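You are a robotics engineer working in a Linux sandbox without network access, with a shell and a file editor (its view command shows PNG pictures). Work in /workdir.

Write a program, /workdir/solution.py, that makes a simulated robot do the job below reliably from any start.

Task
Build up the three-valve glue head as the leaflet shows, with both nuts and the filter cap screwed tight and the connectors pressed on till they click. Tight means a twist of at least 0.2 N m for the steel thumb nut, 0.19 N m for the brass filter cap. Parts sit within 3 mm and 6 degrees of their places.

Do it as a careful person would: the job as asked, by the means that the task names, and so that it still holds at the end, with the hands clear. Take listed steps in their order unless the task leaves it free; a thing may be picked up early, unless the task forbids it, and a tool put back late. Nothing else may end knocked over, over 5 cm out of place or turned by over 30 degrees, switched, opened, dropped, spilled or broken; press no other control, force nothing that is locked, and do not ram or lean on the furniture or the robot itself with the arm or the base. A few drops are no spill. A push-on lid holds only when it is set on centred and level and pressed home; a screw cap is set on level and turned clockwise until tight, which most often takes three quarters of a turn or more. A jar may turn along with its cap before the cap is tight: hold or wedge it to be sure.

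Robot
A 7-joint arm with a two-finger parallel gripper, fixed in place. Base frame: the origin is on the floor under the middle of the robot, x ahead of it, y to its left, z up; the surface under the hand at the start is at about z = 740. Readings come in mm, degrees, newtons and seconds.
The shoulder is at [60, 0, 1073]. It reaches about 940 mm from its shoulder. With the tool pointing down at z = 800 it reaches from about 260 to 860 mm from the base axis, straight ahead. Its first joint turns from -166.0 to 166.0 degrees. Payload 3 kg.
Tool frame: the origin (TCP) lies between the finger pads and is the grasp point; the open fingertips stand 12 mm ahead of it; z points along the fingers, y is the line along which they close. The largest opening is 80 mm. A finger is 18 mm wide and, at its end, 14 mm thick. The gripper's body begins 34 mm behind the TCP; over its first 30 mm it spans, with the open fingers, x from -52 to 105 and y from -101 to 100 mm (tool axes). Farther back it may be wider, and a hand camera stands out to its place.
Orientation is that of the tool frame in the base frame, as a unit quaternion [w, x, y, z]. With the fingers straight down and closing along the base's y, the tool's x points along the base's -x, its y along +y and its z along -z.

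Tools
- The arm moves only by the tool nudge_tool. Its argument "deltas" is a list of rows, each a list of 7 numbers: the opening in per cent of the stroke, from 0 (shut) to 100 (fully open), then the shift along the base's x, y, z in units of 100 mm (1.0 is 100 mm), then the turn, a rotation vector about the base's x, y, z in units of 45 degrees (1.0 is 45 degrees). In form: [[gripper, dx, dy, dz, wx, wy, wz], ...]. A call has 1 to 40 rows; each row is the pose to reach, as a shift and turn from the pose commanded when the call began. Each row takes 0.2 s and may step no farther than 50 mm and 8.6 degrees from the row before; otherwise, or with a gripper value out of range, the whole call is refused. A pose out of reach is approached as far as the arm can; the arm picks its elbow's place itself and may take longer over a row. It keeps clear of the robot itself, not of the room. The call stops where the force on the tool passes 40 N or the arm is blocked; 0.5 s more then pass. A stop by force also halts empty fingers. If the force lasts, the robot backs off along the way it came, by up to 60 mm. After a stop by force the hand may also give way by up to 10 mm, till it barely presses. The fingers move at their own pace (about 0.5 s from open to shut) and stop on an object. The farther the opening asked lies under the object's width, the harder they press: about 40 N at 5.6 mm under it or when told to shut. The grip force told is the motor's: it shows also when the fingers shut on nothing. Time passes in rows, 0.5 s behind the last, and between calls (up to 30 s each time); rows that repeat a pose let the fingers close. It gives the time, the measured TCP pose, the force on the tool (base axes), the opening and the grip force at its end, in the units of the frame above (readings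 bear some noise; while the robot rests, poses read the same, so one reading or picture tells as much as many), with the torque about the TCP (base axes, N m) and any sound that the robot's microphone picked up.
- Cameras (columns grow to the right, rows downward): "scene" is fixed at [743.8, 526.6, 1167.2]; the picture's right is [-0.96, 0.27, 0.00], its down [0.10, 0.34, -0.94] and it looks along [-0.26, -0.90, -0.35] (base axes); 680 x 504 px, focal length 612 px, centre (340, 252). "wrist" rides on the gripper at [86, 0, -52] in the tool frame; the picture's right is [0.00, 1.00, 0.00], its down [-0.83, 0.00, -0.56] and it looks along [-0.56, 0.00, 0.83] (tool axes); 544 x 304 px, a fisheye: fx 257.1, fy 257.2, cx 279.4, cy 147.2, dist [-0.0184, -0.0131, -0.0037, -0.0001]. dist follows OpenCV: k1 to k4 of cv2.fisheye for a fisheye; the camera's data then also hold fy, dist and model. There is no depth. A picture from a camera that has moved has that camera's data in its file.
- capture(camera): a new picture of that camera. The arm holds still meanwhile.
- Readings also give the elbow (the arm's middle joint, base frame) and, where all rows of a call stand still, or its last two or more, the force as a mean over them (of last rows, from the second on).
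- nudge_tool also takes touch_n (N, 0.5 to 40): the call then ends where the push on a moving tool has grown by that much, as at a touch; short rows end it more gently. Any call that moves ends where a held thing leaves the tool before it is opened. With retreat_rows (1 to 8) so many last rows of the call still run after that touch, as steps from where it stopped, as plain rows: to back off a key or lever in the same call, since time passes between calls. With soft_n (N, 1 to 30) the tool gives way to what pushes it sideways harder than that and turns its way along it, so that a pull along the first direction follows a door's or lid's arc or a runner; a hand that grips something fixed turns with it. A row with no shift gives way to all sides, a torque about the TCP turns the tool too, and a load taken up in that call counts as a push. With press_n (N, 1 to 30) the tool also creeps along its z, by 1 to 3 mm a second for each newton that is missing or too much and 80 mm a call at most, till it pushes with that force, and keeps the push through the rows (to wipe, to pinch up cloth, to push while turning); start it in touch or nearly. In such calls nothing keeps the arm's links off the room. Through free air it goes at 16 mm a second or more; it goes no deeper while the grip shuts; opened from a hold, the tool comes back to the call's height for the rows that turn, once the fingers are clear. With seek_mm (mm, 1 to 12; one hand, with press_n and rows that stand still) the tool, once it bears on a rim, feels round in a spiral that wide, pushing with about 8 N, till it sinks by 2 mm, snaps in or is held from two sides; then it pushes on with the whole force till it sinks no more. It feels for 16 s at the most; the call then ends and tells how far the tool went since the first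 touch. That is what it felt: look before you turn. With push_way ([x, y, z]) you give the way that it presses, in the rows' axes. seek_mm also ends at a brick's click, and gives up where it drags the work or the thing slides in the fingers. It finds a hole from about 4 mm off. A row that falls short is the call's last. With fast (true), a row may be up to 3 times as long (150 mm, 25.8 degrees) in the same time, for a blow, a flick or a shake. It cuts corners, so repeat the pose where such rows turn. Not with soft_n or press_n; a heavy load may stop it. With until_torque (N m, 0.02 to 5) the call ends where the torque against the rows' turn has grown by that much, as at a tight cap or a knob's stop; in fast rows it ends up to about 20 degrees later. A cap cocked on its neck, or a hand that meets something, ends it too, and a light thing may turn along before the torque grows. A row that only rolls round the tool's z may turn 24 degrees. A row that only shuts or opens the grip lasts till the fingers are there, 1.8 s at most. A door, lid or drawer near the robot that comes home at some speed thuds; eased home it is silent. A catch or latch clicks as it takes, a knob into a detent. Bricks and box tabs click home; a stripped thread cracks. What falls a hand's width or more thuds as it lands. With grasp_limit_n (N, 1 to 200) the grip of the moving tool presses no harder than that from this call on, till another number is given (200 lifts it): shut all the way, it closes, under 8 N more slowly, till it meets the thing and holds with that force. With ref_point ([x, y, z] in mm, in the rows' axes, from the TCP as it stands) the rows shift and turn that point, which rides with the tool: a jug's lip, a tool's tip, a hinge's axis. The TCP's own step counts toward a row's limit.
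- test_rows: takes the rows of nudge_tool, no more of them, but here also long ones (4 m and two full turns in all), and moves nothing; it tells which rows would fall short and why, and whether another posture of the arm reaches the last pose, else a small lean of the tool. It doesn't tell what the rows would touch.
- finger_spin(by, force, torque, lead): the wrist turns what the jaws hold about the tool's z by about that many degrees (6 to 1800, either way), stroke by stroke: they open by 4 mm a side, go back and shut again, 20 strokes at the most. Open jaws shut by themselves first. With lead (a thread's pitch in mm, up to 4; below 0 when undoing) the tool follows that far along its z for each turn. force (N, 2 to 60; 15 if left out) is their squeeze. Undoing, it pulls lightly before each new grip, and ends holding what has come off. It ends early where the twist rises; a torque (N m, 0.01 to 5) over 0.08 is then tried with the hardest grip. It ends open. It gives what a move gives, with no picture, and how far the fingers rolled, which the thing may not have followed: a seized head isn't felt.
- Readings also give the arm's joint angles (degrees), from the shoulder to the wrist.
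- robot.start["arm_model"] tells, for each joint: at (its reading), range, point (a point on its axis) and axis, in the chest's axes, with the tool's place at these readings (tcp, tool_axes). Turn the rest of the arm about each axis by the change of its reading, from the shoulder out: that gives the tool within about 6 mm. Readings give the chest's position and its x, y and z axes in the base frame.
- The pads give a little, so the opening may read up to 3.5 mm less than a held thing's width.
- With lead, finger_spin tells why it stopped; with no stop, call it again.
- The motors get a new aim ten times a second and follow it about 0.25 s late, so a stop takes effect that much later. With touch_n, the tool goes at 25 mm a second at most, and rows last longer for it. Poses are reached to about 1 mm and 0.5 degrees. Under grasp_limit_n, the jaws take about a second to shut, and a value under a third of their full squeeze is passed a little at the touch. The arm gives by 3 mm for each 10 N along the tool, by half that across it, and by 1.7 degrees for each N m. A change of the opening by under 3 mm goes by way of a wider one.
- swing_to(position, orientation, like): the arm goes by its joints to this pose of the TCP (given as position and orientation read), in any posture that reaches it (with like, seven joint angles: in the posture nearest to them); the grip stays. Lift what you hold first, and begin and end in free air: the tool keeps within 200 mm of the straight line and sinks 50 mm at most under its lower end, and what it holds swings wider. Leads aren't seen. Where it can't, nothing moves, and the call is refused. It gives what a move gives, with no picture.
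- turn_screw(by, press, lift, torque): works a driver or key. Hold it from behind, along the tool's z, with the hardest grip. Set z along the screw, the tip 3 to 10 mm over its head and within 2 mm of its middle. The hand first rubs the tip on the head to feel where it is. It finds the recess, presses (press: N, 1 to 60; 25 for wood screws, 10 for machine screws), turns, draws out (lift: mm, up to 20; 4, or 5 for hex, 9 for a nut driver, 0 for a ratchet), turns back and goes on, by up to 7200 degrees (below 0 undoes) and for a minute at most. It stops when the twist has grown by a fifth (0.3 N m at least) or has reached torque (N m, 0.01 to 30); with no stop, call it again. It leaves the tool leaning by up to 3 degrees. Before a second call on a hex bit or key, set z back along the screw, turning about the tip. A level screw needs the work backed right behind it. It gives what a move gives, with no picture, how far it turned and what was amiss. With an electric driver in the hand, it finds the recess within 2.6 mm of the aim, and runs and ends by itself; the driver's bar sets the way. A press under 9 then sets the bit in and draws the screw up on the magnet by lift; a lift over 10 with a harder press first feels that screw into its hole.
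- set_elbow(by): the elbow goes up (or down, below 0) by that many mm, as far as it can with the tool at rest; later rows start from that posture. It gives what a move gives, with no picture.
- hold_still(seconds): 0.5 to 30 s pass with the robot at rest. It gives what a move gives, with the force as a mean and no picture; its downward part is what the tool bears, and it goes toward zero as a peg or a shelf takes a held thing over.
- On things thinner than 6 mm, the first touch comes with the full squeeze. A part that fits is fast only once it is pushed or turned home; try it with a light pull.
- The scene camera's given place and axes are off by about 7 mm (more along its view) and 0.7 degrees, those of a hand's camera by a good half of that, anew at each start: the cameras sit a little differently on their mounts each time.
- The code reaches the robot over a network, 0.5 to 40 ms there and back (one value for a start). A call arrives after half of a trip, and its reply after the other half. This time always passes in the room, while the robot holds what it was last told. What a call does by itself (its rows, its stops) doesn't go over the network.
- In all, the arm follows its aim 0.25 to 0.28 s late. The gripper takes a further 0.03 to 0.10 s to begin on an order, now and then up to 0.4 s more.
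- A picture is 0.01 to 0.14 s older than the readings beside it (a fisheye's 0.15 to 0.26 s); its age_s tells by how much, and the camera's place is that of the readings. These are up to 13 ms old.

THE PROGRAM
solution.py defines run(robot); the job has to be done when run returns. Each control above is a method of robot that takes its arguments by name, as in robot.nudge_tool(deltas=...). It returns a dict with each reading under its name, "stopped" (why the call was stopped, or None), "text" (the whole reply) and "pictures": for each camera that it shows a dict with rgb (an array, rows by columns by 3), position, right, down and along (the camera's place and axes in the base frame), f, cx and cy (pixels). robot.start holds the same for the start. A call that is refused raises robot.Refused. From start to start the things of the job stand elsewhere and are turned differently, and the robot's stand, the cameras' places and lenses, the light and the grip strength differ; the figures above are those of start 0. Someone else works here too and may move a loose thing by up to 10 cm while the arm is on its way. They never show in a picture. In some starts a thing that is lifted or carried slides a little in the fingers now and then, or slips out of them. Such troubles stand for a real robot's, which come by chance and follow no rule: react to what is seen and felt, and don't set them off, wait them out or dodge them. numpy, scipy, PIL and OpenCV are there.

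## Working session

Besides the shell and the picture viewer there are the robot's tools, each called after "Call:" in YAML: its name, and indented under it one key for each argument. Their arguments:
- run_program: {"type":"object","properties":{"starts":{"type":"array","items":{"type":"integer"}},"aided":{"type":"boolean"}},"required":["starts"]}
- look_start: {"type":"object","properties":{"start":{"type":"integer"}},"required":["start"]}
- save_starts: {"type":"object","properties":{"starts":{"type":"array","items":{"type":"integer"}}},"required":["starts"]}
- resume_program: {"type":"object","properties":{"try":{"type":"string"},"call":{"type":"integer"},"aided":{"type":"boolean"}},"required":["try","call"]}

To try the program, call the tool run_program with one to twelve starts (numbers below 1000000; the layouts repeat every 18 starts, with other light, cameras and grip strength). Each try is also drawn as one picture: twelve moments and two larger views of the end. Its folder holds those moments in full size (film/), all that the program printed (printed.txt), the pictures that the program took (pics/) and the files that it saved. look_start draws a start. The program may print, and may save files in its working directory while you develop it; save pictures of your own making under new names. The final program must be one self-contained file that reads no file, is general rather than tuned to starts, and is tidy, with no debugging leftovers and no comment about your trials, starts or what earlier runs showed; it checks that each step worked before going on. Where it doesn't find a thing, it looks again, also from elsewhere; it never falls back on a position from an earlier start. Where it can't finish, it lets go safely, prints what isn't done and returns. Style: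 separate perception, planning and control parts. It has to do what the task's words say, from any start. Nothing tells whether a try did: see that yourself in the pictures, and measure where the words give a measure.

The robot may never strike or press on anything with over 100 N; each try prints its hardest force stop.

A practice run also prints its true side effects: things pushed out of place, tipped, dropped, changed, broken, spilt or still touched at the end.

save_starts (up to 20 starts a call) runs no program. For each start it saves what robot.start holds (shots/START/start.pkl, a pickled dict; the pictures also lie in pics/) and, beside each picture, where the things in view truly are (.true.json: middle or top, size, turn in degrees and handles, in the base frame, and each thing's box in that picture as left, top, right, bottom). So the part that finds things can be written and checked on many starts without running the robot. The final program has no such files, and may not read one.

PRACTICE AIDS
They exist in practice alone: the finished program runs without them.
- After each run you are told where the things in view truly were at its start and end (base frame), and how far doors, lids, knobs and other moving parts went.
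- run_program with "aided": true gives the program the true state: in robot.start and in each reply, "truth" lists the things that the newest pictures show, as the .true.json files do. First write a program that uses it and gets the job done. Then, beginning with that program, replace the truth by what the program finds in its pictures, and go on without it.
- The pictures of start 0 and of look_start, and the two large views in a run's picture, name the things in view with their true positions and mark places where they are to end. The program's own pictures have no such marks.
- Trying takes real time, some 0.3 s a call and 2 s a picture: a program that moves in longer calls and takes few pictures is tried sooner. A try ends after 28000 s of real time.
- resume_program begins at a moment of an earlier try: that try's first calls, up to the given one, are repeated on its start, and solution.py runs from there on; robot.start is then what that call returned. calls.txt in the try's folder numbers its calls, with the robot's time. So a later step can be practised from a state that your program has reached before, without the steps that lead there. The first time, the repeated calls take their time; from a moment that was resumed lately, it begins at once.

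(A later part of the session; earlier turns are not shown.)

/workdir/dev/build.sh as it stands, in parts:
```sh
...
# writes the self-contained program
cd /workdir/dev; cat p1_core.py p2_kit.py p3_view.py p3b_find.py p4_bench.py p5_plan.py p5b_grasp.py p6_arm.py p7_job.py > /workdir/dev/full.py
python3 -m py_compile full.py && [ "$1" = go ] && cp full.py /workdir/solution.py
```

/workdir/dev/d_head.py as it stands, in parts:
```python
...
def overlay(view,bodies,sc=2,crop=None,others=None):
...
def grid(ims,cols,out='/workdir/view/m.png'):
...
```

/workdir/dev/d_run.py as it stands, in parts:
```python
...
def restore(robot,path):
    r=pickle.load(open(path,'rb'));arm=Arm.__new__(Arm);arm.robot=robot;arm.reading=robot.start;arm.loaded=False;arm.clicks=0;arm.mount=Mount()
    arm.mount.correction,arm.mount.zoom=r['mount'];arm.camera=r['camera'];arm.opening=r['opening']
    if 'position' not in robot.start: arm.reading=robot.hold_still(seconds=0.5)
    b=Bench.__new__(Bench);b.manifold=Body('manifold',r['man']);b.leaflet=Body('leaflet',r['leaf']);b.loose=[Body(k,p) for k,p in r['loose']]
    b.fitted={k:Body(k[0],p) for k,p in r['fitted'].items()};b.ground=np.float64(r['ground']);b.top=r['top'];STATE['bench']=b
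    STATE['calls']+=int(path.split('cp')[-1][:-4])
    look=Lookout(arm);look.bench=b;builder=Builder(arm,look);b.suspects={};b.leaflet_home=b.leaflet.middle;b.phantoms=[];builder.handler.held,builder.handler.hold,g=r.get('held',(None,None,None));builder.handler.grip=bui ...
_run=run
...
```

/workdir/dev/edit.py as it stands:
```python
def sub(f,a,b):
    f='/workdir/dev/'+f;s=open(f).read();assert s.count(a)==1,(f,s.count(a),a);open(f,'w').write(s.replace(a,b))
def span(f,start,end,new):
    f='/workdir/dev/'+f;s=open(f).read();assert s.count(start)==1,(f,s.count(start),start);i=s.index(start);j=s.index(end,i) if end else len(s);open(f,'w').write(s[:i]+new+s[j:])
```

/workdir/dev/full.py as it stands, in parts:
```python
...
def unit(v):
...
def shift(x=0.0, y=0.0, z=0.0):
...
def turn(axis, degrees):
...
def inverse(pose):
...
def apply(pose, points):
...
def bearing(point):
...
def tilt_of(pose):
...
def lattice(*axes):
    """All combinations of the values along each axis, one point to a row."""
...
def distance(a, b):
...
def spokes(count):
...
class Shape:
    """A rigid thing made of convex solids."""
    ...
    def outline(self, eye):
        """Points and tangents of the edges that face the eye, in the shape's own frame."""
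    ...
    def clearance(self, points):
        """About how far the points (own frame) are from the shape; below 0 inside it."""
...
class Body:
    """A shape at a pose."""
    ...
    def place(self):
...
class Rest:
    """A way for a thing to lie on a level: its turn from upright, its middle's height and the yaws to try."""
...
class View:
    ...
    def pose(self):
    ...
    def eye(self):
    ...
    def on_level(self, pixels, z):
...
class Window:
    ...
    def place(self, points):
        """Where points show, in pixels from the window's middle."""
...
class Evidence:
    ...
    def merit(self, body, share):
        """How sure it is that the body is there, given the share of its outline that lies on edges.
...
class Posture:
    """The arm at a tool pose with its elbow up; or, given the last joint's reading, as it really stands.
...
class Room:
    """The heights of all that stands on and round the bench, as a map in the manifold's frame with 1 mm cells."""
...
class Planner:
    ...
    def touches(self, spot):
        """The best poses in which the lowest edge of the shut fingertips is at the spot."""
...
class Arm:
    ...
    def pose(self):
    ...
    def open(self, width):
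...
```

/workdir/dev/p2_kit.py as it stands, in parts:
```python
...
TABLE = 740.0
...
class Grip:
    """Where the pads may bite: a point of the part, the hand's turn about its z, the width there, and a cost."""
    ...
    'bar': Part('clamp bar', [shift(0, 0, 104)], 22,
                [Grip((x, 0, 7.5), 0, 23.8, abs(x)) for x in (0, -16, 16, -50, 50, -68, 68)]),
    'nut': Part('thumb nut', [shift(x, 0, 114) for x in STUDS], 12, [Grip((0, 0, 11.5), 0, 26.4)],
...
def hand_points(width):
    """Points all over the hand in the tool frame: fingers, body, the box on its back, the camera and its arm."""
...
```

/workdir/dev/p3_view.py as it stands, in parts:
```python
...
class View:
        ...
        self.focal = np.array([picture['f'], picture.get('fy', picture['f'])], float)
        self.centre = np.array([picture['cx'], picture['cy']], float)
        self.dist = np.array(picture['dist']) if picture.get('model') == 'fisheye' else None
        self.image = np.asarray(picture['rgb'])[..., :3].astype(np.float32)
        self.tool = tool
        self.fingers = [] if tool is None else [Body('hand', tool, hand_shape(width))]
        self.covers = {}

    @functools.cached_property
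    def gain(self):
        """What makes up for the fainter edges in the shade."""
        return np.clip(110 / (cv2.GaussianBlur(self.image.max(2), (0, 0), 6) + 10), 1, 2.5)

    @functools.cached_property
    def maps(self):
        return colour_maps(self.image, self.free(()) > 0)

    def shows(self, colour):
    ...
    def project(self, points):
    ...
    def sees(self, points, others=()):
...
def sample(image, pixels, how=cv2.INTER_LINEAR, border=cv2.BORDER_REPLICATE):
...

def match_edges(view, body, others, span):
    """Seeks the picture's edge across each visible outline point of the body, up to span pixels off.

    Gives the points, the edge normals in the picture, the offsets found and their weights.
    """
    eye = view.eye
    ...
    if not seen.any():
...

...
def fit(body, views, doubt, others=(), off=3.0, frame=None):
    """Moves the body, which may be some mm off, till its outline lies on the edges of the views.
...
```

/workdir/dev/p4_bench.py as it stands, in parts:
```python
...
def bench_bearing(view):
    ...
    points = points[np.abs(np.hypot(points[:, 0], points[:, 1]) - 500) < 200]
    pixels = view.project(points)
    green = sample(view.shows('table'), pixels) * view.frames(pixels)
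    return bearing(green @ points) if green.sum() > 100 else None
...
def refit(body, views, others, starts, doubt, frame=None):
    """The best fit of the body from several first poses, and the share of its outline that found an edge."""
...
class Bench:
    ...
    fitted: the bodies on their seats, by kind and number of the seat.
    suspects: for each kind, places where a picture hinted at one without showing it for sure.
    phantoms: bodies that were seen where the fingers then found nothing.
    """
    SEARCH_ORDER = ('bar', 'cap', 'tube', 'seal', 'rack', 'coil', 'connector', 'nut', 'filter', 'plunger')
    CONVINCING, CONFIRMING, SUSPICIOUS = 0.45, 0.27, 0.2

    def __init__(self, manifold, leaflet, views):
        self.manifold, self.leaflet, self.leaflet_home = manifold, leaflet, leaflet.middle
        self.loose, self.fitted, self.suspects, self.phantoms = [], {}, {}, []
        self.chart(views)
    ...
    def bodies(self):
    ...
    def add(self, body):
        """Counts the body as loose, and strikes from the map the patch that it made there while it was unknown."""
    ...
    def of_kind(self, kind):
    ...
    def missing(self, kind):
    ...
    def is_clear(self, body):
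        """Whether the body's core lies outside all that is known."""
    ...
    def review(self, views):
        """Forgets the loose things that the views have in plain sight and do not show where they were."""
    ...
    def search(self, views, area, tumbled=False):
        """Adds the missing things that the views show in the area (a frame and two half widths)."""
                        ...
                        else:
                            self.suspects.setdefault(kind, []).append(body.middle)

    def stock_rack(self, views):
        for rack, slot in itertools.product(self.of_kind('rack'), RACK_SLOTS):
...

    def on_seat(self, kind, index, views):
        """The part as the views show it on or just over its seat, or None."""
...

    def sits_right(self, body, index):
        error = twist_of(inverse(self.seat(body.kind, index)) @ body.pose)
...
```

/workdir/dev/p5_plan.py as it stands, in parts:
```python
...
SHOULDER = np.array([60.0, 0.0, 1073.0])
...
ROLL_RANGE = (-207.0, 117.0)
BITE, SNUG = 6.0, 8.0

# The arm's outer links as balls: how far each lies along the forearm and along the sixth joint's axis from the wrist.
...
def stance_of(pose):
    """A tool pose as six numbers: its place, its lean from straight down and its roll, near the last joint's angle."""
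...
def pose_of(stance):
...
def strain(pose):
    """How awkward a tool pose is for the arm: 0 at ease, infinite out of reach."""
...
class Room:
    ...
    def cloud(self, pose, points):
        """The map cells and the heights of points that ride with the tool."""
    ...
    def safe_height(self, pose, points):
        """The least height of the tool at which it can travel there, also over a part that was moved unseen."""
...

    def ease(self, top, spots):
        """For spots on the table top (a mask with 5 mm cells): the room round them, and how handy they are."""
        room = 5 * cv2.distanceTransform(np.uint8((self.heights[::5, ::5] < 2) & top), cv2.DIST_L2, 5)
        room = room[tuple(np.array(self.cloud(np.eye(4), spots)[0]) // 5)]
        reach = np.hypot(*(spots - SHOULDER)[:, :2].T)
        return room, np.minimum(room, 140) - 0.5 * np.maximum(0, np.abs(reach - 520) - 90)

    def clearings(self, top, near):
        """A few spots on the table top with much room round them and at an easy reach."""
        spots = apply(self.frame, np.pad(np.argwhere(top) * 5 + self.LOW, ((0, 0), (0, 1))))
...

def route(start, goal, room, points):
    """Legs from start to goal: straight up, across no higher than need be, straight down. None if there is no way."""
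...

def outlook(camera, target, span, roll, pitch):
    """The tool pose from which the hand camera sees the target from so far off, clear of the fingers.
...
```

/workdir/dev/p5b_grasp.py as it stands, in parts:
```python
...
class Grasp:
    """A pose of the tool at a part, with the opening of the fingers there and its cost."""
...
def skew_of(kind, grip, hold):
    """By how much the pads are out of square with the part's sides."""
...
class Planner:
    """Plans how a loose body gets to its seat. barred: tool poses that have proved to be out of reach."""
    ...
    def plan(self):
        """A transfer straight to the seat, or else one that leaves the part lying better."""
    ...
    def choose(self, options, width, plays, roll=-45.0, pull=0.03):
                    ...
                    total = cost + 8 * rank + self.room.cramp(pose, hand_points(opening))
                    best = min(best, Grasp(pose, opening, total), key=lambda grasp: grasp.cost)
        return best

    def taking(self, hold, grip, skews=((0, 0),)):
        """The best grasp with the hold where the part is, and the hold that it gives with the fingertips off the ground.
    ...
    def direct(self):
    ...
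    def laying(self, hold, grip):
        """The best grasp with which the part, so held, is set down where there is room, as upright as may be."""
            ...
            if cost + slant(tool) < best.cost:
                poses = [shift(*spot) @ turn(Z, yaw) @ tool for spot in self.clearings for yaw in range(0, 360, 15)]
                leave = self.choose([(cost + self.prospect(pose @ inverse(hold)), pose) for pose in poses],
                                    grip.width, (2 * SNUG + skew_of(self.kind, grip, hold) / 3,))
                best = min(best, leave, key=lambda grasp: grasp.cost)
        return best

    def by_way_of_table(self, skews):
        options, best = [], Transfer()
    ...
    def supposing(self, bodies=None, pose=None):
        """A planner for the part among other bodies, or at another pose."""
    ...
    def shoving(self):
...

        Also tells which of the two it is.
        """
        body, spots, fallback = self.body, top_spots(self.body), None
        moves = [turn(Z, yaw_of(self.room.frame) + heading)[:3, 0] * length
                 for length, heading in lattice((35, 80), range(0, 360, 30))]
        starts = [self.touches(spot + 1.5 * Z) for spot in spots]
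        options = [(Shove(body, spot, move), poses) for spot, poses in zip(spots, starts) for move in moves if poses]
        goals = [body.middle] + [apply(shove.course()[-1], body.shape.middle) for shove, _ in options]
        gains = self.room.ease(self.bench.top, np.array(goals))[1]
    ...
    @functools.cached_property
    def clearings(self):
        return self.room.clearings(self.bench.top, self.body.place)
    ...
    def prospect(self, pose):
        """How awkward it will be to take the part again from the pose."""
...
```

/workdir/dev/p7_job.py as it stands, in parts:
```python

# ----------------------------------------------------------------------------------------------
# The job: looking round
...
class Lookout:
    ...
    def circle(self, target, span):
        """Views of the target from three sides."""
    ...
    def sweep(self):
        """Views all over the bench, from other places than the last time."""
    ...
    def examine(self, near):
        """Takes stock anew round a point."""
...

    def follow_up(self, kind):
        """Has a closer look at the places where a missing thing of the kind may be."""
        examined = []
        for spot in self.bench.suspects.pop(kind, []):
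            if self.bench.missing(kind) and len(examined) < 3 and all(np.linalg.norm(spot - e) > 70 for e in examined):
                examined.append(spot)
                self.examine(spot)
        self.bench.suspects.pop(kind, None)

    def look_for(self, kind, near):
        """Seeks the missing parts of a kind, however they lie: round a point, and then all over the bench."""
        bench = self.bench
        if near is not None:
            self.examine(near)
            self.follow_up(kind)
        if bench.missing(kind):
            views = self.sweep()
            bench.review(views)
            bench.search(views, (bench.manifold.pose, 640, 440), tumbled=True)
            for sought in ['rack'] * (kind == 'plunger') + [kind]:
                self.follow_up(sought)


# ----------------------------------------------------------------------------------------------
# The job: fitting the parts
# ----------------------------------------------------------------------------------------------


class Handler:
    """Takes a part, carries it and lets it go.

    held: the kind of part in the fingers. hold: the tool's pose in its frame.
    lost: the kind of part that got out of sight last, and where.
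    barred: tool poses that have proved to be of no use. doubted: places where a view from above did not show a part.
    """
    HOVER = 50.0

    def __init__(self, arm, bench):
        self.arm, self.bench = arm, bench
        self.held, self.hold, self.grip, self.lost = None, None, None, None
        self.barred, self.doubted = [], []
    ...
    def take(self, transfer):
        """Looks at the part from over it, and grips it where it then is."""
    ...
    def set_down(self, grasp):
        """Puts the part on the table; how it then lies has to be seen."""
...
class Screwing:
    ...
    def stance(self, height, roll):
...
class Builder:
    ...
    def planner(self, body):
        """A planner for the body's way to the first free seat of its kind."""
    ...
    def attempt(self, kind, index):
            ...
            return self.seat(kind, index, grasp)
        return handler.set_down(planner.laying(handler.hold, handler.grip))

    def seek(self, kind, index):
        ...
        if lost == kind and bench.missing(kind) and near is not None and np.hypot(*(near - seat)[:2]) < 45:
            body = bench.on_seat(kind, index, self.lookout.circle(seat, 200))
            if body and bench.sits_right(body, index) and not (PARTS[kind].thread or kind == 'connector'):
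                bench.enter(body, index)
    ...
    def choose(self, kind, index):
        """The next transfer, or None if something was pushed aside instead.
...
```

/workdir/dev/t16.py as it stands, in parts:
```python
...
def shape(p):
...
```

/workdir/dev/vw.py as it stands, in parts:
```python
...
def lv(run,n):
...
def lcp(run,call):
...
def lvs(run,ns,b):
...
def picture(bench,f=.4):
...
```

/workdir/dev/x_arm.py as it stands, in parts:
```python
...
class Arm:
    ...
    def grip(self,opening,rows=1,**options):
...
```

```bash
cd /workdir/dev; cat > ed1.py <<'EOF'
from edit import *
# bar on its edge
sub('p2_kit.py',"""                [Grip((x, 0, 7.5), 0, 23.8, abs(x)) for x in (0, -16, 16, -50, 50, -68, 68)]),""",
"""                [Grip((x, 0, 7.5), 0, 23.8, abs(x)) for x in (0, -16, 16, -50, 50, -68, 68)], [turn(X, 90)]),""")
sub('p5b_grasp.py',"""                 for length, heading in lattice((35, 80), range(0, 360, 30))]
""","""                 for length, heading in lattice((35, 80), range(0, 360, 30))]
        if body.kind == 'bar' and tilt_of(body.pose) > 70:
            moves = [side * 35 * unit(body.pose[:3, 2] * (1, 1, 0)) for side in (1, -1)]
""")
sub('p5b_grasp.py','''        Also tells which of the two it is.
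''','''        Also tells which of the two it is. A bar that stands on its edge is tipped over by it.
''')
# coil turned on its tube
span('p4_bench.py','    def on_seat(self','    def sits_right','''    def on_seat(self, kind, index, views, yaws=(0,)):
        """The part as the views show it on or just over its seat, turned by about one of the yaws; or None."""
        seat = self.seat(kind, index)
        starts = [seat @ shift(z=up) @ turn(Z, yaw) for yaw, up in lattice(yaws, (0, 4, 8, 12))]
        body, share = refit(Body(kind, seat), views, self.bodies, starts, (0.5, 0.5, 3, 1.5, 1.5, 4), seat)
        return body if share > self.CONVINCING and body.place[2] > seat[2, 3] - 3 else None

''')
sub('p7_job.py',"""            body = bench.on_seat(kind, index, self.lookout.circle(seat, 200))
""","""            body = bench.on_seat(kind, index, self.lookout.circle(seat, 200), range(0, 360, 8) if kind == 'coil' else [0])
""")
# route
span('p5_plan.py','def route(','def outlook','''def drawn_in(stance, pull):
    out = (stance[:3] - SHOULDER) * (1, 1, 0)
    return stance - np.r_[unit(out) * np.clip(np.linalg.norm(out) - 300, 0, pull), 0, 0, 0]


def route(start, goal, room, points):
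    """Legs from start to goal: straight up, across no higher than need be, straight down. None if there is no way.

    Where the straight way across is blocked, it is drawn in toward the robot: in its middle, or all along.
    """
    a, b = stance_of(start), stance_of(goal)
    ways = [[a, b]]
    for pull in (80, 160, 260):
        ways += [[a, drawn_in((a + b) / 2, pull), b], [a, drawn_in(a, pull), drawn_in(b, pull), b]]
    for way in map(np.array, ways):
        steps = np.abs(np.diff(way, axis=0)).T
        marks = np.r_[0, np.cumsum(np.hypot(*steps[:2]) + 4 * np.hypot(*steps[3:5]) + 2 * steps[5])]
        if marks[-1] < 6:
            return [[start, goal]]
        along = np.linspace(0, marks[-1], int(marks[-1] / 10) + 2)
        stances = np.transpose([np.interp(along, marks, column) for column in way.T])
        needs = np.array([room.safe_height(pose_of(s), points) for s in stances])
        slope = 0.7 * np.maximum(0, np.abs(along - along[:, None]) - 25)
        stances[:, 2] = np.maximum(stances[:, 2], (needs - slope).max(1))
        across = [pose_of(s) for s in stances]
        if stances[:, 2].max() < TABLE + 520 and all(np.isfinite(strain(p)) for p in across[2:-2]):
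            return [[start, across[0]], across, [across[-1], goal]]
    return None


''')
span('p5_plan.py','    def ease(self','    def clearings','''    def ease(self, top, spots):
        """For spots on the table top (a mask with 5 mm cells): the room round them, and how handy they are."""
        heights, cells = self.heights[::5, ::5], tuple(np.array(self.cloud(np.eye(4), spots)[0]) // 5)
        room, headroom = (5 * cv2.distanceTransform(np.uint8(free), cv2.DIST_L2, 5)[cells]
                          for free in ((heights < 2) & top, heights < 110))
        reach = np.hypot(*(spots - SHOULDER)[:, :2].T)
        return room, np.minimum(room, 140) + 0.4 * np.minimum(headroom, 220) - 0.5 * np.maximum(0, abs(reach - 520) - 90)

''')
sub('p5b_grasp.py','''    def by_way_of_table(self''','''    def proven_laying(self, hold, grip):
        """The best laying from which the part can then go straight to its seat; the best of all if there is none."""
        chooser = copy.copy(self)
        chooser.barred = list(self.barred)
        first = leave = chooser.laying(hold, grip)
        while leave.pose is not None and len(chooser.barred) < len(self.barred) + 16:
            if self.supposing(pose=leave.pose @ inverse(hold)).direct().body:
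                return leave
            chooser.barred.append(leave.pose)
            leave = chooser.laying(hold, grip)
        return first

    def by_way_of_table(self''')
sub('p7_job.py',"return handler.set_down(planner.laying(handler.hold, handler.grip))","return handler.set_down(planner.proven_laying(handler.hold, handler.grip))")
EOF
python3 ed1.py; ./build.sh; cat d_head.py; cat > t59.py <<'EOF'
__name__='x';exec(open('vw.py').read())
b=lcp('033_start46',340)
body=b.of_kind('plunger')[0]
p=Planner(b,body,b.seat('plunger',2),[])
print(np.round(body.middle),bearing(body.pose[:3,2]),[np.round(c) for c in p.clearings])
t=time.time();T=p.plan();print(T.cost,time.time()-t,np.round(stance_of(T.take.pose)),np.round(stance_of(T.leave.pose)))
t=time.time();g=p.proven_laying(T.hold,T.grip);print(g.cost,time.time()-t,np.round(stance_of(g.pose)),p.supposing(pose=g.pose@inverse(T.hold)).direct().cost)
print(route(T.take.pose,g.pose,p.room,hand_points(20)) is not None)
EOF
python3 t59.py; cat t57.py
```

```text
import pickle,glob,json,time,sys,os
for _f in ('p1_core','p2_kit','p3_view','p3b_find','p4_bench','p5_plan','p5b_grasp','p6_arm','p7_job'):
    if os.path.exists('/workdir/dev/%s.py'%_f): exec(compile(open('/workdir/dev/%s.py'%_f).read(),'/workdir/dev/%s.py'%_f,'exec'))
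np.set_printoptions(precision=2,suppress=True,linewidth=200)
ZOOM_DOUBT=0.01; WOBBLE=[.15,.15,.15,.04,.04,.04]
def mkview(f,mount=None):
    r=pickle.load(open(f,'rb'));T=shift(*r['p']);T[:3,:3]=r['R']
    v=View(r['pic'],mount,T,r['width']);v.name=f;v.truth=r.get('truth');return v
def overlay(view,bodies,sc=2,crop=None,others=None):
    im=cv2.resize(view.image.astype(np.uint8)[:,:,::-1],None,fx=sc,fy=sc,interpolation=cv2.INTER_CUBIC)
    for b in bodies:
        pts=match_edges(view,b,bodies if others is None else others,2)[0]
        if len(pts):
            for u in view.project(pts): cv2.circle(im,tuple(np.round(((u+.5)*sc-.5)*4).astype(int)),3 if sc>1.5 else 2,(0,0,255) if b.kind!='bar' else (0,255,255),-1,cv2.LINE_AA,2)
    if crop is not None:
        u=view.project(crop[0]);h=crop[1]
        im=cv2.copyMakeBorder(im,*[int(h*sc)]*4,cv2.BORDER_CONSTANT)
        x,y=np.round(np.clip(u,0,view.image.shape[1::-1])*sc).astype(int);im=im[y:y+2*int(h*sc),x:x+2*int(h*sc)]
    return im
def grid(ims,cols,out='/workdir/view/m.png'):
    h=max(i.shape[0] for i in ims); w=max(i.shape[1] for i in ims)
    m=np.zeros(((len(ims)+cols-1)//cols*h,cols*w,3),np.uint8)
    for k,i in enumerate(ims): m[k//cols*h:k//cols*h+i.shape[0],k%cols*w:k%cols*w+i.shape[1]]=i
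    cv2.imwrite(out,m)
[ 410. -475.  746.] -149.2361161282249 [array([436., 212., 740.]), array([491., 257., 740.]), array([396., 272., 740.]), array([ 400., -483.,  740.])]
114.41979068476132 0.5836236476898193 [ 396. -483.  757.   18.  -30.   94.] [ 596.  -63.  827.   48.   27. -127.]
371.0278471741512 0.34049177169799805 [ 400. -483.  757.  -25.   25. -100.] 67.63456168836413
False
__name__='x';exec(open('vw.py').read())
b=lcp('033_start46',340);body=b.of_kind('plunger')[0]
p=Planner(b,body,b.seat('plunger',2),[]);t=p.direct()
start=lv('033_start46',63).tool;goal=shift(z=50)@t.take.pose
a,c=stance_of(start),stance_of(goal);print(a,c,strain(t.take.pose),strain(goal))
room=b.room();pts=hand_points(28)
for s in np.linspace(0,1,12):
    q=pose_of(a+s*(c-a));P=Posture(q);print(np.round(a+s*(c-a)),'need %.0f'%room.safe_height(q,pts),'strain %.0f'%strain(q),'%.0f %.0f %.0f'%(P.stretch,P.bend,P.last_joint))
print(route(start,goal,room,pts) is None)
```

```bash
cd /workdir/dev; cat >> t57.py <<'EOF'
for way in ([a,drawn_in(a,160),drawn_in(c,160),c],):
  for u,w in zip(way,way[1:]):
    for s in np.linspace(0,1,6):
        q=pose_of(u+s*(w-u));P=Posture(q);print(np.round(u+s*(w-u)),'need %.0f'%room.safe_height(q,pts),'strain %.0f'%strain(q),'%.0f %.0f %.0f'%(P.stretch,P.bend,P.last_joint))
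im=picture(b,.45)
for q,col in ((SHOULDER,(0,0,255)),(body.middle,(255,0,255))):
    l=(apply(inverse(b.manifold.pose),q)[:2]-Room.LOW)*.45;cv2.circle(im,(int(l[0]),int(im.shape[0]-l[1])),4,col,-1)
grid([im],1)
EOF
python3 t57.py
```

```text
[ 423.5  -516.1   911.6    -0.     -0.26 -180.07] [ 396.16 -482.86  806.79   17.9   -30.07   94.08] 0.0 0.0
[ 424. -516.  912.   -0.   -0. -180.] need 812 strain 5 545 46 -180
[ 421. -513.  902.    2.   -3. -155.] need 1709 strain 0 539 44 -159
[ 419. -510.  893.    3.   -6. -130.] need 1715 strain 0 535 43 -138
[ 416. -507.  883.    5.   -8. -105.] need 815 strain 0 531 41 -118
[ 414. -504.  873.    7.  -11.  -80.] need 814 strain 0 528 40 -97
[ 411. -501.  864.    8.  -14.  -55.] need 818 strain 0 526 39 -77
[ 409. -498.  854.   10.  -17.  -31.] need 821 strain 0 525 38 -57
[ 406. -495.  845.   11.  -19.   -6.] need 822 strain 0 524 37 -37
[ 404. -492.  835.   13.  -22.   19.] need 824 strain 0 524 36 -16
[ 401. -489.  826.   15.  -25.   44.] need 1565 strain 0 525 36 5
[ 399. -486.  816.   16.  -27.   69.] need 1609 strain 0 526 35 26
[ 396. -483.  807.   18.  -30.   94.] need 1625 strain 0 527 35 47
True
[ 424. -516.  912.   -0.   -0. -180.] need 812 strain 5 545 46 -180
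[ 405. -490.  912.   -0.   -0. -180.] need 812 strain 5 513 43 -180
[ 387. -464.  912.   -0.   -0. -180.] need 812 strain 5 481 41 -180
[ 368. -438.  912.   -0.   -0. -180.] need 812 strain 5 449 39 -180
[ 350. -411.  912.   -0.   -0. -180.] need 812 strain 5 417 37 -180
[ 331. -385.  912.   -0.   -0. -180.] need 812 strain 5 385 35 -180
[ 331. -385.  912.   -0.   -0. -180.] need 812 strain 5 385 35 -180
[ 326. -379.  891.    4.   -6. -125.] need 815 strain 0 375 31 -138
[ 321. -372.  870.    7.  -12.  -70.] need 816 strain 0 372 28 -97
[ 315. -365.  849.   11.  -18.  -16.] need 822 strain 0 374 25 -57
[ 310. -358.  828.   14.  -24.   39.] need 824 strain 0 379 24 -14
[ 305. -352.  807.   18.  -30.   94.] need 1621 strain 0 386 23 31
[ 305. -352.  807.   18.  -30.   94.] need 1621 strain 0 386 23 31
[ 323. -378.  807.   18.  -30.   94.] need 1624 strain 0 414 25 34
[ 341. -404.  807.   18.  -30.   94.] need 1624 strain 0 442 27 37
[ 360. -430.  807.   18.  -30.   94.] need 1626 strain 0 470 30 40
[ 378. -457.  807.   18.  -30.   94.] need 1626 strain 0 499 32 44
[ 396. -483.  807.   18.  -30.   94.] need 1625 strain 0 527 35 47
```

View /workdir/view/m.png

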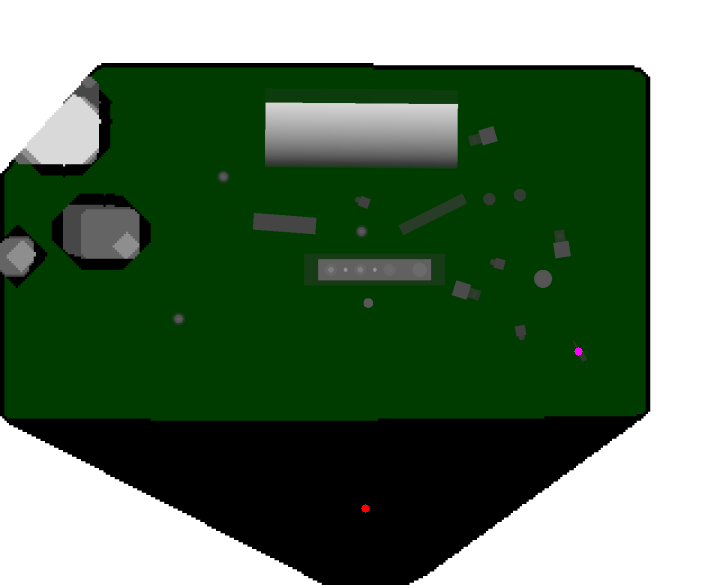

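```bash
cd /workdir/dev; cat > ed2.py <<'EOF'
from edit import *
sub('p5b_grasp.py',"""                    best = min(best, Grasp(pose, opening, total), key=lambda grasp: grasp.cost)
        return best

    def taking""","""                    if total < best.cost and self.room.safe_height(pose, hand_points(opening)) < CEILING:
                        best = Grasp(pose, opening, total)
        return best

    def taking""")
sub('p5_plan.py',"stances[:, 2].max() < TABLE + 520","stances[:, 2].max() < CEILING")
sub('p5_plan.py',"BITE, SNUG = 6.0, 8.0\n","CEILING = TABLE + 520\nBITE, SNUG = 6.0, 8.0\n")
sub('p5b_grasp.py',"""                poses = [shift(*spot) @ turn(Z, yaw) @ tool for spot in self.clearings for yaw in range(0, 360, 15)]
                leave = self.choose([(cost + self.prospect(pose @ inverse(hold)), pose) for pose in poses],
                                    grip.width, (2 * SNUG + skew_of(self.kind, grip, hold) / 3,))
""","""                poses = [(rank, shift(*spot) @ turn(Z, yaw) @ tool)
                         for rank, spot in enumerate(self.clearings) for yaw in range(0, 360, 15)]
                options = [(cost + 4 * rank + self.prospect(pose @ inverse(hold)), pose) for rank, pose in poses]
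                leave = self.choose(options, grip.width, (2 * SNUG + skew_of(self.kind, grip, hold) / 3,))
""")
# hunches
sub('p4_bench.py',"""    suspects: for each kind, places where a picture hinted at one without showing it for sure.
""","""    suspects: bodies at which pictures hinted without showing them for sure, each with its merit.
""")
sub('p4_bench.py',"""    CONVINCING, CONFIRMING, SUSPICIOUS = 0.45, 0.27, 0.2
""","""    CONVINCING, LIKELY, CONFIRMING, SUSPICIOUS = 0.45, 0.32, 0.27, 0.2
""")
sub('p4_bench.py',"self.loose, self.fitted, self.suspects, self.phantoms = [], {}, {}, []","self.loose, self.fitted, self.suspects, self.phantoms = [], {}, [], []")
sub('p4_bench.py',"""                            self.suspects.setdefault(kind, []).append(body.middle)
""","""                            self.suspects.append((merit, body))

    def suspected(self, kind, least=0.0):
        \"\"\"The suspects of the kind that nothing known rules out, the likeliest first.\"\"\"
        ranked = sorted(self.suspects, key=lambda entry: -entry[0])
        return [body for merit, body in ranked if body.kind == kind and merit > least and self.is_clear(body)]
""")
span('p7_job.py','    def follow_up(self','# ------','''    def follow_up(self, kind):
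        """Has a closer look at the places where a missing thing of the kind may be. The suspects are then new ones."""
        spots, examined = [body.middle for body in self.bench.suspected(kind)], []
        self.bench.suspects = [entry for entry in self.bench.suspects if entry[1].kind != kind]
        for spot in spots:
            if self.bench.missing(kind) and len(examined) < 3 and all(np.linalg.norm(spot - e) > 70 for e in examined):
                examined.append(spot)
                self.examine(spot)

    def look_for(self, kind, near):
        """Seeks the missing parts of a kind, however they lie: round a point, on the head, and all over the bench.

        If none is seen for sure, the likeliest suspect is left to the fingers to try.
        """
        bench = self.bench
        bench.suspects = []
        if near is not None:
            self.examine(near)
            self.follow_up(kind)
        if bench.missing(kind) and near is not None and bench.off_head(near) < 90:
            self.search_head(kind)
        if bench.missing(kind):
            views = self.sweep()
            bench.review(views)
            bench.search(views, (bench.manifold.pose, 640, 440), tumbled=True)
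            for sought in ['rack'] * (kind == 'plunger') + [kind]:
                self.follow_up(sought)
        if bench.missing(kind) and near is None:
            self.search_head(kind)
        if bench.missing(kind):
            for body in bench.suspected(kind, bench.LIKELY)[:1]:
                bench.add(body)

    def search_head(self, kind):
        """Seeks a part that has come to lie on the manifold or on what is fitted to it."""
        views = [view for x in (-40, 100) for view in self.circle(apply(self.bench.manifold.pose, (x, 0, DECK)), 215)]
        self.bench.search_head(kind, views)


''')
EOF
python3 ed2.py; sed -i 's/b.suspects={}/b.suspects=[]/' vw.py d_run.py; python3 t59.py; grep -n "DROP\|TROUBLE" ../runs/033_start36/log.txt | tail -8; grep -n "view" ../runs/033_start36/log.txt | tail -22 | cut -c1-80 | head -8
```

```text
[ 410. -475.  746.] -149.2361161282249 [array([436., 212., 740.]), array([491., 257., 740.]), array([396., 272., 740.]), array([ 400., -483.,  740.])]
359.53068663587754 1.349095106124878 [ 399. -481.  754.    0.   -0.  -86.] [436. 212. 754.   0.  -0. -91.]
354.4825017934053 0.319319486618042 [436. 212. 754.   0.  -0. -91.] 75.34690668997658
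True
748:[ 694  982s] TROUBLE connector 1 the part slipped out of the fingers
804:[ 749 1068s] TROUBLE connector 1 the part slipped out of the fingers
929:[ 868 1232s] DROP connector [155. -20.  98.]
930:[ 868 1232s] TROUBLE connector 2 let go on purpose
1023:[ 958 1372s] TROUBLE connector 2 it has slid in the fingers
1061:[ 991 1458s] DROP filter [109. -21. 150.]
1062:[ 991 1458s] TROUBLE filter 0 let go on purpose
1108:[1043 1497s] TROUBLE filter 0 none is in sight
1083:[1015 1473s]    raise_elbow<view<sweep<look_ n0  p[ 486.8 -190.5  219.3] q3
1084:[1017 1473s]    follow<follow<view<sweep<loo n10 p[ 162.7 -179.8  219.2] q3
1085:[1018 1474s]   view v121 view<sweep<look_for<seek
1086:[1020 1475s]    follow<follow<view<sweep<loo n10 p[-170.6 -184.   218.6] q3
1087:[1021 1476s]   view v122 view<sweep<look_for<seek
1088:[1023 1477s]    follow<follow<view<sweep<loo n10 p[-488.8 -191.2  220.9] q3
1089:[1024 1477s]   view v123 view<sweep<look_for<seek
1090:[1026 1478s]    follow<follow<view<sweep<loo n9  p[-391.    73.6  188.3] q3
```

```bash
cd /workdir/dev; cat >> p3b_find.py <<'EOF'


def attitudes(kind):
    """Turns that cover every way in which a part may lie or lean."""
    if kind in PERIODS:
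        leans = [np.eye(4)] + [turn(axis, 24) for axis in spokes(6)]
        spins = [lean @ spin for spin in [np.eye(4), *PARTS[kind].lies] for lean in leans]
    else:
        spins = [turn(Y, tilt) for tilt in range(0, 181, 10)]
    return [turn(Z, yaw) @ spin for spin in spins for yaw in Rest(kind, spin).yaws]


class StrayEdges:
    """The edges in some views that no known body explains. They betray a part that lies on other things."""
    PITCH = 1.25

    def __init__(self, views, known):
        self.views, self.known = views, known
        self.fields = [self.field(view) for view in views]

    def field(self, view):
        """For each pixel, the direction of the edge there as a complex number of twice its angle, 1 long if sharp."""
        slopes = (cv2.Sobel(view.image, -1, 0, 1) - 1j * cv2.Sobel(view.image, -1, 1, 0)) * view.gain[..., None] / 8
        field = (slopes ** 2).sum(2) / ((abs(slopes) ** 2).sum(2) + 120)
        stray = view.free(())
        for body in self.known:
            points, tangents = visible_outline(view, body, self.known)
            ends = np.stack([view.project(points + side * tangents) for side in (-2.5, 2.5)], 1)
            cv2.polylines(stray, np.int32(16 * ends), False, 0, 3, cv2.LINE_8, 4)
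        return cv2.GaussianBlur(np.float32(np.dstack([field.real, field.imag]) * stray[..., None]), (0, 0), 1.2)

    @staticmethod
    def bearings(view, points, tangents):
        along = unit(view.project(points + 0.1 * tangents) - view.project(points))
        return np.float32(np.c_[along[:, 0] ** 2 - along[:, 1] ** 2, 2 * along[:, 0] * along[:, 1]])

    def support(self, body):
        """How well stray edges follow the body's visible outline, 1 at best."""
        votes = [np.zeros(15)]
        for view, field in zip(self.views, self.fields):
            points, tangents = visible_outline(view, body, self.known)
            if len(points):
                votes.append((sample(field, view.project(points)) * self.bearings(view, points, tangents)).sum(1))
        return float(np.concatenate(votes).mean())

    def matches(self, kind, frame, halves, heights):
        """Lowers the part, in each attitude and all over a rectangle round the frame's origin, till it touches.

        heights: gives the height of what is there under any points. Gives the bodies that stray edges follow best.
        """
        shape, pitch = SHAPES[kind], self.PITCH
        rim_cells, span = int(shape.radius / pitch) + 2, np.int32(np.divide(halves, pitch))
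        size = (*2 * (span + rim_cells) + 1, int(130 / pitch) + 2 * rim_cells)
        corner = frame @ shift(*-pitch * (span + rim_cells), -pitch * rim_cells / 2)
        voxels = apply(corner, pitch * lattice(*map(range, size))).reshape(size[0], -1, 3)
        ...
EOF
python3 - <<'EOF'
import re
s=open('/workdir/dev/p3b_find.py').read()
i=s.index('    def matches(self, kind, frame, halves')
s=s[:i]+'''    def matches(self, kind, frame, halves, heights):
        """Lowers the part, in each attitude and all over a rectangle round the frame's origin, till it touches.

        heights: gives the height of what stands under any points. Gives the bodies that stray edges follow best.
        """
        shape, pitch = SHAPES[kind], self.PITCH
        border, span = int(shape.radius / pitch) + 2, np.int32(np.divide(halves, pitch))
        size = np.r_[2 * (span + border) + 1, int(130 / pitch) + 2 * border]
        grid = frame @ shift(*-pitch * (span + border), -2 * pitch)
        voxels = apply(grid, pitch * lattice(*map(range, size))).reshape(size[0], -1, 3)
        blocks = [sample(field, view.project(voxels), border=cv2.BORDER_CONSTANT).reshape(-1, 2)
                  for view, field in zip(self.views, self.fields)]
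        floor = heights(voxels.reshape(-1, 3)[::size[2]]) / pitch + 2
        spots = np.int32(lattice(*[range(border, border + 2 * n + 1, 2) for n in span]))
        columns, strides = spots @ (size[1], 1), np.array([size[1] * size[2], size[2], 1])
        hull, found = np.vstack([shape.corners, shape.edges[::2, 0]]) - shape.middle, []
        for spin in attitudes(kind):
            cells = apply(spin, hull) / pitch
            levels = (floor[columns[:, None] + np.int32(np.round(cells[:, :2])) @ (size[1], 1)] - cells[:, 2]).max(1)
            levels = np.int32(np.minimum(levels + 0.5, size[2] - border))
            body = Body(kind, frame @ shift(z=DECK + 20) @ spin @ shift(*-shape.middle))
            scores, count = np.zeros(len(spots)), 15
            for view, block in zip(self.views, blocks):
                points, tangents = (part[::2] for part in visible_outline(view, body))
                offsets = np.int32(np.round((points - body.middle) @ grid[:3, :3] / pitch)) @ strides
                votes = block.take((columns * size[2] + levels)[:, None] + offsets, 0, mode='clip')
                scores += votes.reshape(len(spots), -1) @ self.bearings(view, points, tangents).ravel()
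                count += len(points)
            best = scores.argmax()
            pose = grid @ shift(*pitch * np.r_[spots[best], levels[best]]) @ spin @ shift(*-shape.middle)
            found.append((scores[best] / count, Body(kind, pose)))
        return [body for _, body in sorted(found, key=lambda entry: -entry[0])]
'''
open('/workdir/dev/p3b_find.py','w').write(s)
EOF
cat > ed3.py <<'EOF'
from edit import *
span('p3_view.py','def match_edges','    pixels = view.project(points)\n    along =','''def visible_outline(view, body, others=()):
    """Points and tangents of those edges of the body that the view shows."""
    local, tangents = body.shape.outline(apply(inverse(body.pose), view.eye))
    points = apply(body.pose, local)
    seen = view.sees(points, [body] + [other for other in others if other is not body])
    return points[seen], tangents[seen] @ body.pose[:3, :3].T


def match_edges(view, body, others, span):
    """Seeks the picture's edge across each visible outline point of the body, up to span pixels off.

    Gives the points, the edge normals in the picture, the offsets found and their weights.
    """
    points, tangents = visible_outline(view, body, others)
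    if not len(points):
        return points, np.zeros((0, 2)), np.zeros(0), np.zeros(0)
''')
sub('p5_plan.py','''    @functools.cached_property
    def coarse''','''    def support(self, points):
        """The height of what a thing would come to lie on at the points, not counting a graze."""
        return cv2.erode(self.heights, np.ones((3, 3)))[self.cloud(np.eye(4), points)[0]]

    @functools.cached_property
    def coarse''')
sub('p4_bench.py','''    def stock_rack(self''','''    def off_head(self, point):
        """About how far the point is from the manifold, seen from above."""
        return self.manifold.shape.clearance(apply(inverse(self.manifold.pose), [point]) * (1, 1, 0))[0]

    def perched(self, kind, views, frame):
        """Bodies of the kind that the views show lying or leaning on the head near the frame, with their merits."""
        edges, tried, found = StrayEdges(views, self.bodies), [], []
        for body in edges.matches(kind, frame, (85, 55), self.room().support):
            if len(tried) < 30 and all(np.linalg.norm(body.points - b, axis=1).mean() > 6 for b in tried):
                tried.append(body.points)
                fit(body, views, (3, 3, 3, 10, 10, 10), self.bodies, off=4)
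                share = fit(body, views, (2, 2, 2, 5, 5, 5), self.bodies)
                found.append((share, edges.support(body), body))
        return sorted(found, key=lambda entry: -entry[0] * entry[1])

    def stock_rack(self''')
EOF
python3 ed3.py; cat > t60.py <<'EOF'
__name__='x';exec(open('vw.py').read())
run=sys.argv[1];b=lcp(run,int(sys.argv[2]));kind=sys.argv[3];V=lvs(run,map(int,sys.argv[5:]),b)
b.loose=[Body(k,p) for k,p in [(x.kind,x.pose) for x in V[0].bodies[2:]] if all(distance(p,f.pose)>1 for f in b.fitted.values())]
t=time.time();F=b.perched(kind,V,b.manifold.pose@shift(float(sys.argv[4])));print(len(attitudes(kind)),'%.1fs'%(time.time()-t))
for s,u,x in F[:8]: print('%.2f %.2f'%(s,u),np.round(apply(inverse(b.manifold.pose),x.middle)),round(tilt_of(x.pose)))
E=StrayEdges(V,b.bodies);ims=[overlay(v,[F[0][2]],1.5,(F[0][2].middle,100),b.bodies) for v in V]
for v,f in zip(V,E.fields):
    v.image=np.float32(cv2.cvtColor(np.uint8(np.dstack([np.degrees(np.arctan2(f[...,1],f[...,0]))%360/2,255+0*f[...,0],np.clip(255*np.hypot(f[...,0],f[...,1]),0,255)])),cv2.COLOR_HSV2RGB));ims.append(overlay(v,[],1.5,(F[0][2].middle,100)))
grid(ims,len(V))
EOF
ls ../runs/033_start36/cp*|tail -30 | tr '\n' ' ' | sed 's/..\/runs\/033_start36\///g'; python3 t60.py 033_start36 $(grep "CHECKPOINT filter" ../runs/033_start36/log.txt | tail -1 | sed 's/\[ *\([0-9]*\).*/\1/') filter 100 114 115 116
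```

```text
cp173.pkl cp187.pkl cp220.pkl cp239.pkl cp262.pkl cp283.pkl cp295.pkl cp310.pkl cp330.pkl cp355.pkl cp376.pkl cp49.pkl cp502.pkl cp625.pkl cp654.pkl cp672.pkl cp697.pkl cp728.pkl cp74.pkl cp752.pkl cp789.pkl cp816.pkl cp845.pkl cp870.pkl cp897.pkl cp931.pkl cp958.pkl cp977.pkl cp99.pkl cp993.pkl 546 6.5s
0.73 0.34 [105. -15.  79.] 0
0.72 0.34 [105. -15.  79.] 0
0.72 0.34 [105. -15.  79.] 0
0.72 0.33 [105. -15.  79.] 0
0.70 0.31 [105. -15.  79.] 180
0.65 0.33 [104. -15.  79.] 2
0.67 0.31 [105. -15.  79.] 180
0.59 0.28 [104. -15.  78.] 175
```

View /workdir/view/m.png

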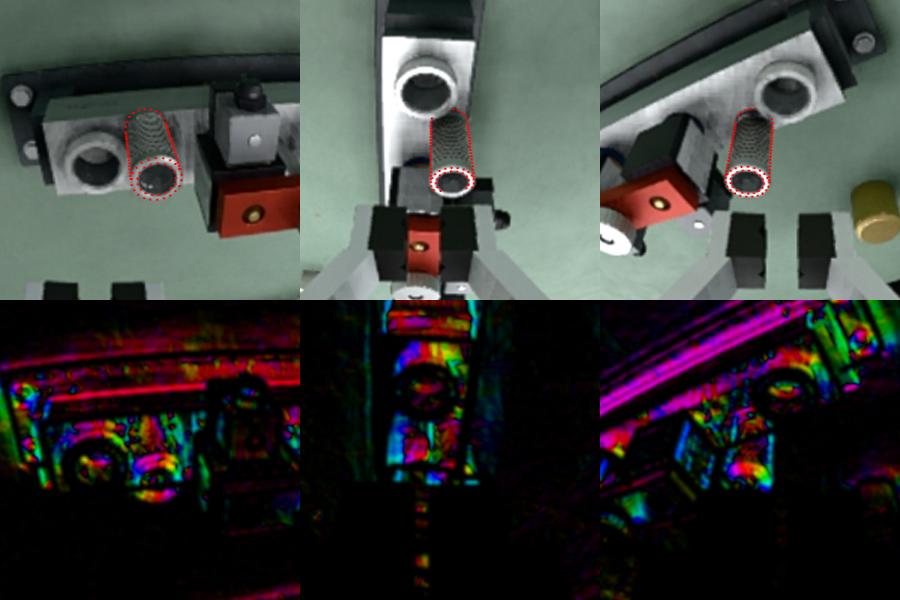

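```bash
cd /workdir/dev; cat > t61.py <<'EOF'
__name__='x';exec(open('vw.py').read())
import re,resource
cases=[]
for run in sorted(glob.glob('/workdir/runs/033*')):
    L=open(run+'/log.txt').read().split('\n');last=None;got=0
    for i,l in enumerate(L):
        m=re.search(r'view v(\d+) view<.*circle<seek',l)
        if m and (last is None or int(m[1])>last+2):
            last=int(m[1]);cases.append((run.split('/')[-1],last))
print(len(cases))
for run,n in cases[int(sys.argv[1])::int(sys.argv[2])][:5]:
    cps=sorted(int(f.split('cp')[-1][:-4]) for f in glob.glob('/workdir/runs/%s/cp*'%run));b=lcp(run,cps[0])
    V=[lv(run,k) for k in range(n,n+3)];V=[v for v in V if 'seek' in v.who and 'examine' not in v.who]
    b.loose=V[0].bodies[2:];b.fitted={}
    x=np.clip(apply(inverse(b.manifold.pose),V[0].on_level(V[0].centre,TABLE+60))[0],-40,100);out=[]
    for kind in ('seal','plunger','tube','nut','filter','cap','connector'):
        t=time.time();F=b.perched(kind,V,b.manifold.pose@shift(x));s,u,B=F[0]
        out.append('%s %.2f/%.2f %s'%(kind[:4],s,u,np.int32(apply(inverse(b.manifold.pose),B.middle))))
    print(run,n,len(V),len(b.loose),' | '.join(out),flush=True)
print(resource.getrusage(0).ru_maxrss//1000)
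EOF
(python3 t61.py 0 4 > o1.txt 2>&1 & python3 t61.py 1 4 > o2.txt 2>&1; wait); cat o1.txt o2.txt | sed 's/  */ /g'
```

```text
26
033_start36 114 3 20 seal 0.35/0.23 [100 8 68] | plun 0.46/0.23 [178 -11 22] | tube 0.39/0.16 [104 -14 89] | nut 0.35/0.19 [183 -17 10] | filt 0.73/0.34 [104 -14 79] | cap 0.34/0.12 [104 3 91] | conn 0.40/0.19 [27 30 69]
033_start37 113 3 20 seal 0.44/0.10 [-35 -29 62] | plun 0.43/0.09 [131 28 15] | tube 0.32/0.09 [69 2 84] | nut 0.36/0.13 [-5 29 65] | filt 0.29/0.17 [70 -9 63] | cap 0.20/0.11 [ 90 -19 75] | conn 0.25/0.17 [-17 -25 68]
033_start37 202 3 20 seal 0.45/0.29 [-32 0 132] | plun 0.75/0.21 [-105 25 27] | tube 0.57/0.23 [-38 -12 112] | nut 0.87/0.41 [-32 0 128] | filt 0.39/0.17 [24 -8 75] | cap 0.24/0.11 [-24 -12 128] | conn 0.37/0.15 [-35 2 128]
033_start41 62 3 20 seal 0.49/0.24 [-31 20 66] | plun 0.72/0.26 [-107 25 26] | tube 0.46/0.24 [-38 -12 110] | nut 0.82/0.35 [-32 0 129] | filt 0.41/0.21 [-34 -7 70] | cap 0.27/0.16 [-78 45 22] | conn 0.30/0.13 [-38 -5 127]
033_start46 31 3 20 seal 0.24/0.15 [-91 56 12] | plun 0.26/0.12 [-90 56 19] | tube 0.26/0.11 [-56 4 85] | nut 0.31/0.10 [ 6 -6 73] | filt 0.33/0.14 [-63 -10 64] | cap 0.24/0.14 [-23 20 69] | conn 0.28/0.14 [-95 50 16]
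652
26
033_start37 35 3 20 seal 0.39/0.20 [-70 -31 16] | plun 0.50/0.20 [-107 26 26] | tube 0.42/0.09 [-110 -2 15] | nut 0.39/0.13 [-107 25 14] | filt 0.33/0.17 [45 33 76] | cap 0.23/0.11 [-66 -12 65] | conn 0.49/0.12 [-106 -23 19]
033_start37 131 3 20 seal 0.50/0.15 [ 2 27 45] | plun 0.59/0.18 [-108 26 26] | tube 0.33/0.05 [-106 24 25] | nut 0.42/0.12 [-106 25 15] | filt 0.37/0.18 [34 28 80] | cap 0.24/0.11 [ -3 29 115] | conn 0.42/0.11 [-108 25 20]
033_start37 209 3 20 seal 0.43/0.27 [ 32 0 132] | plun 0.35/0.18 [42 26 71] | tube 0.52/0.21 [ 25 -11 112] | nut 0.83/0.38 [ 32 0 128] | filt 0.62/0.15 [-34 -7 62] | cap 0.22/0.12 [ 5 48 27] | conn 0.37/0.15 [ 29 -4 126]
033_start41 73 3 20 seal 0.56/0.22 [31 20 62] | plun 0.45/0.19 [ 46 -27 81] | tube 0.48/0.12 [30 -4 64] | nut 0.43/0.23 [ 35 -23 59] | filt 0.50/0.22 [-23 -2 78] | cap 0.43/0.14 [32 -3 75] | conn 0.28/0.14 [31 28 67]
033_start48 86 3 20 seal 0.38/0.24 [179 -20 3] | plun 0.45/0.25 [177 10 25] | tube 0.32/0.16 [176 15 26] | nut 0.32/0.18 [179 -13 9] | filt 0.35/0.21 [176 -3 22] | cap 0.22/0.16 [179 -7 26] | conn 0.37/0.22 [179 -9 12]
653
```

```bash
cd /workdir/dev; cat > t62.py <<'EOF'
__name__='x';exec(open('vw.py').read())
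for run in ('033_start41','033_start37','032_start44'):
    cps=sorted(int(f.split('cp')[-1][:-4]) for f in glob.glob('/workdir/runs/%s/cp*'%run));b=lcp(run,cps[0])
    V=lvs(run,range(9,17),b);out=[]
    for x,y in ((-108,25),(-108,-25),(172,25),(172,-25)):
        best=max(((fit(B:=Body('s',b.manifold.pose@shift(x+dx,y,6),Shape(rod(r,-3,0,rims=(False,True),sides=False))),V,(3,3,3,0,0,0),[b.manifold],off=3),r,np.round(apply(inverse(b.manifold.pose),B.place),1)) for r in (4,4.5,5,5.5,6) for dx in (-3,0,3)),key=lambda e:e[0])
        out.append('%.2f r%.1f %s'%best)
    print(out)
V=[v for v in V if 'survey' in v.who][-4:]
grid([overlay(v,[b.manifold],3,(apply(b.manifold.pose,(x,0,10)),50)) for x in (-100,165) for v in V[:3]],3)
EOF
python3 t62.py
```

```text
['0.73 r4.0 [-111.4   23.9    5.7]', '0.60 r4.5 [-112.   -23.1    8.1]', '0.63 r4.0 [175.9  24.    6.6]', '0.44 r4.0 [175.5 -23.7   5.3]']
['0.66 r4.0 [-109.1   24.4    8.2]', '0.72 r4.5 [-110.3  -24.3    6. ]', '0.68 r4.0 [176.3  23.5   4.9]', '0.61 r4.0 [174.9 -24.2   7. ]']
['0.64 r4.0 [-110.8   23.3    6.8]', '0.62 r4.0 [-112.1  -23.4    6.4]', '0.73 r4.0 [175.8  24.    6.5]', '0.65 r4.5 [175.1 -23.9   7.5]']
```

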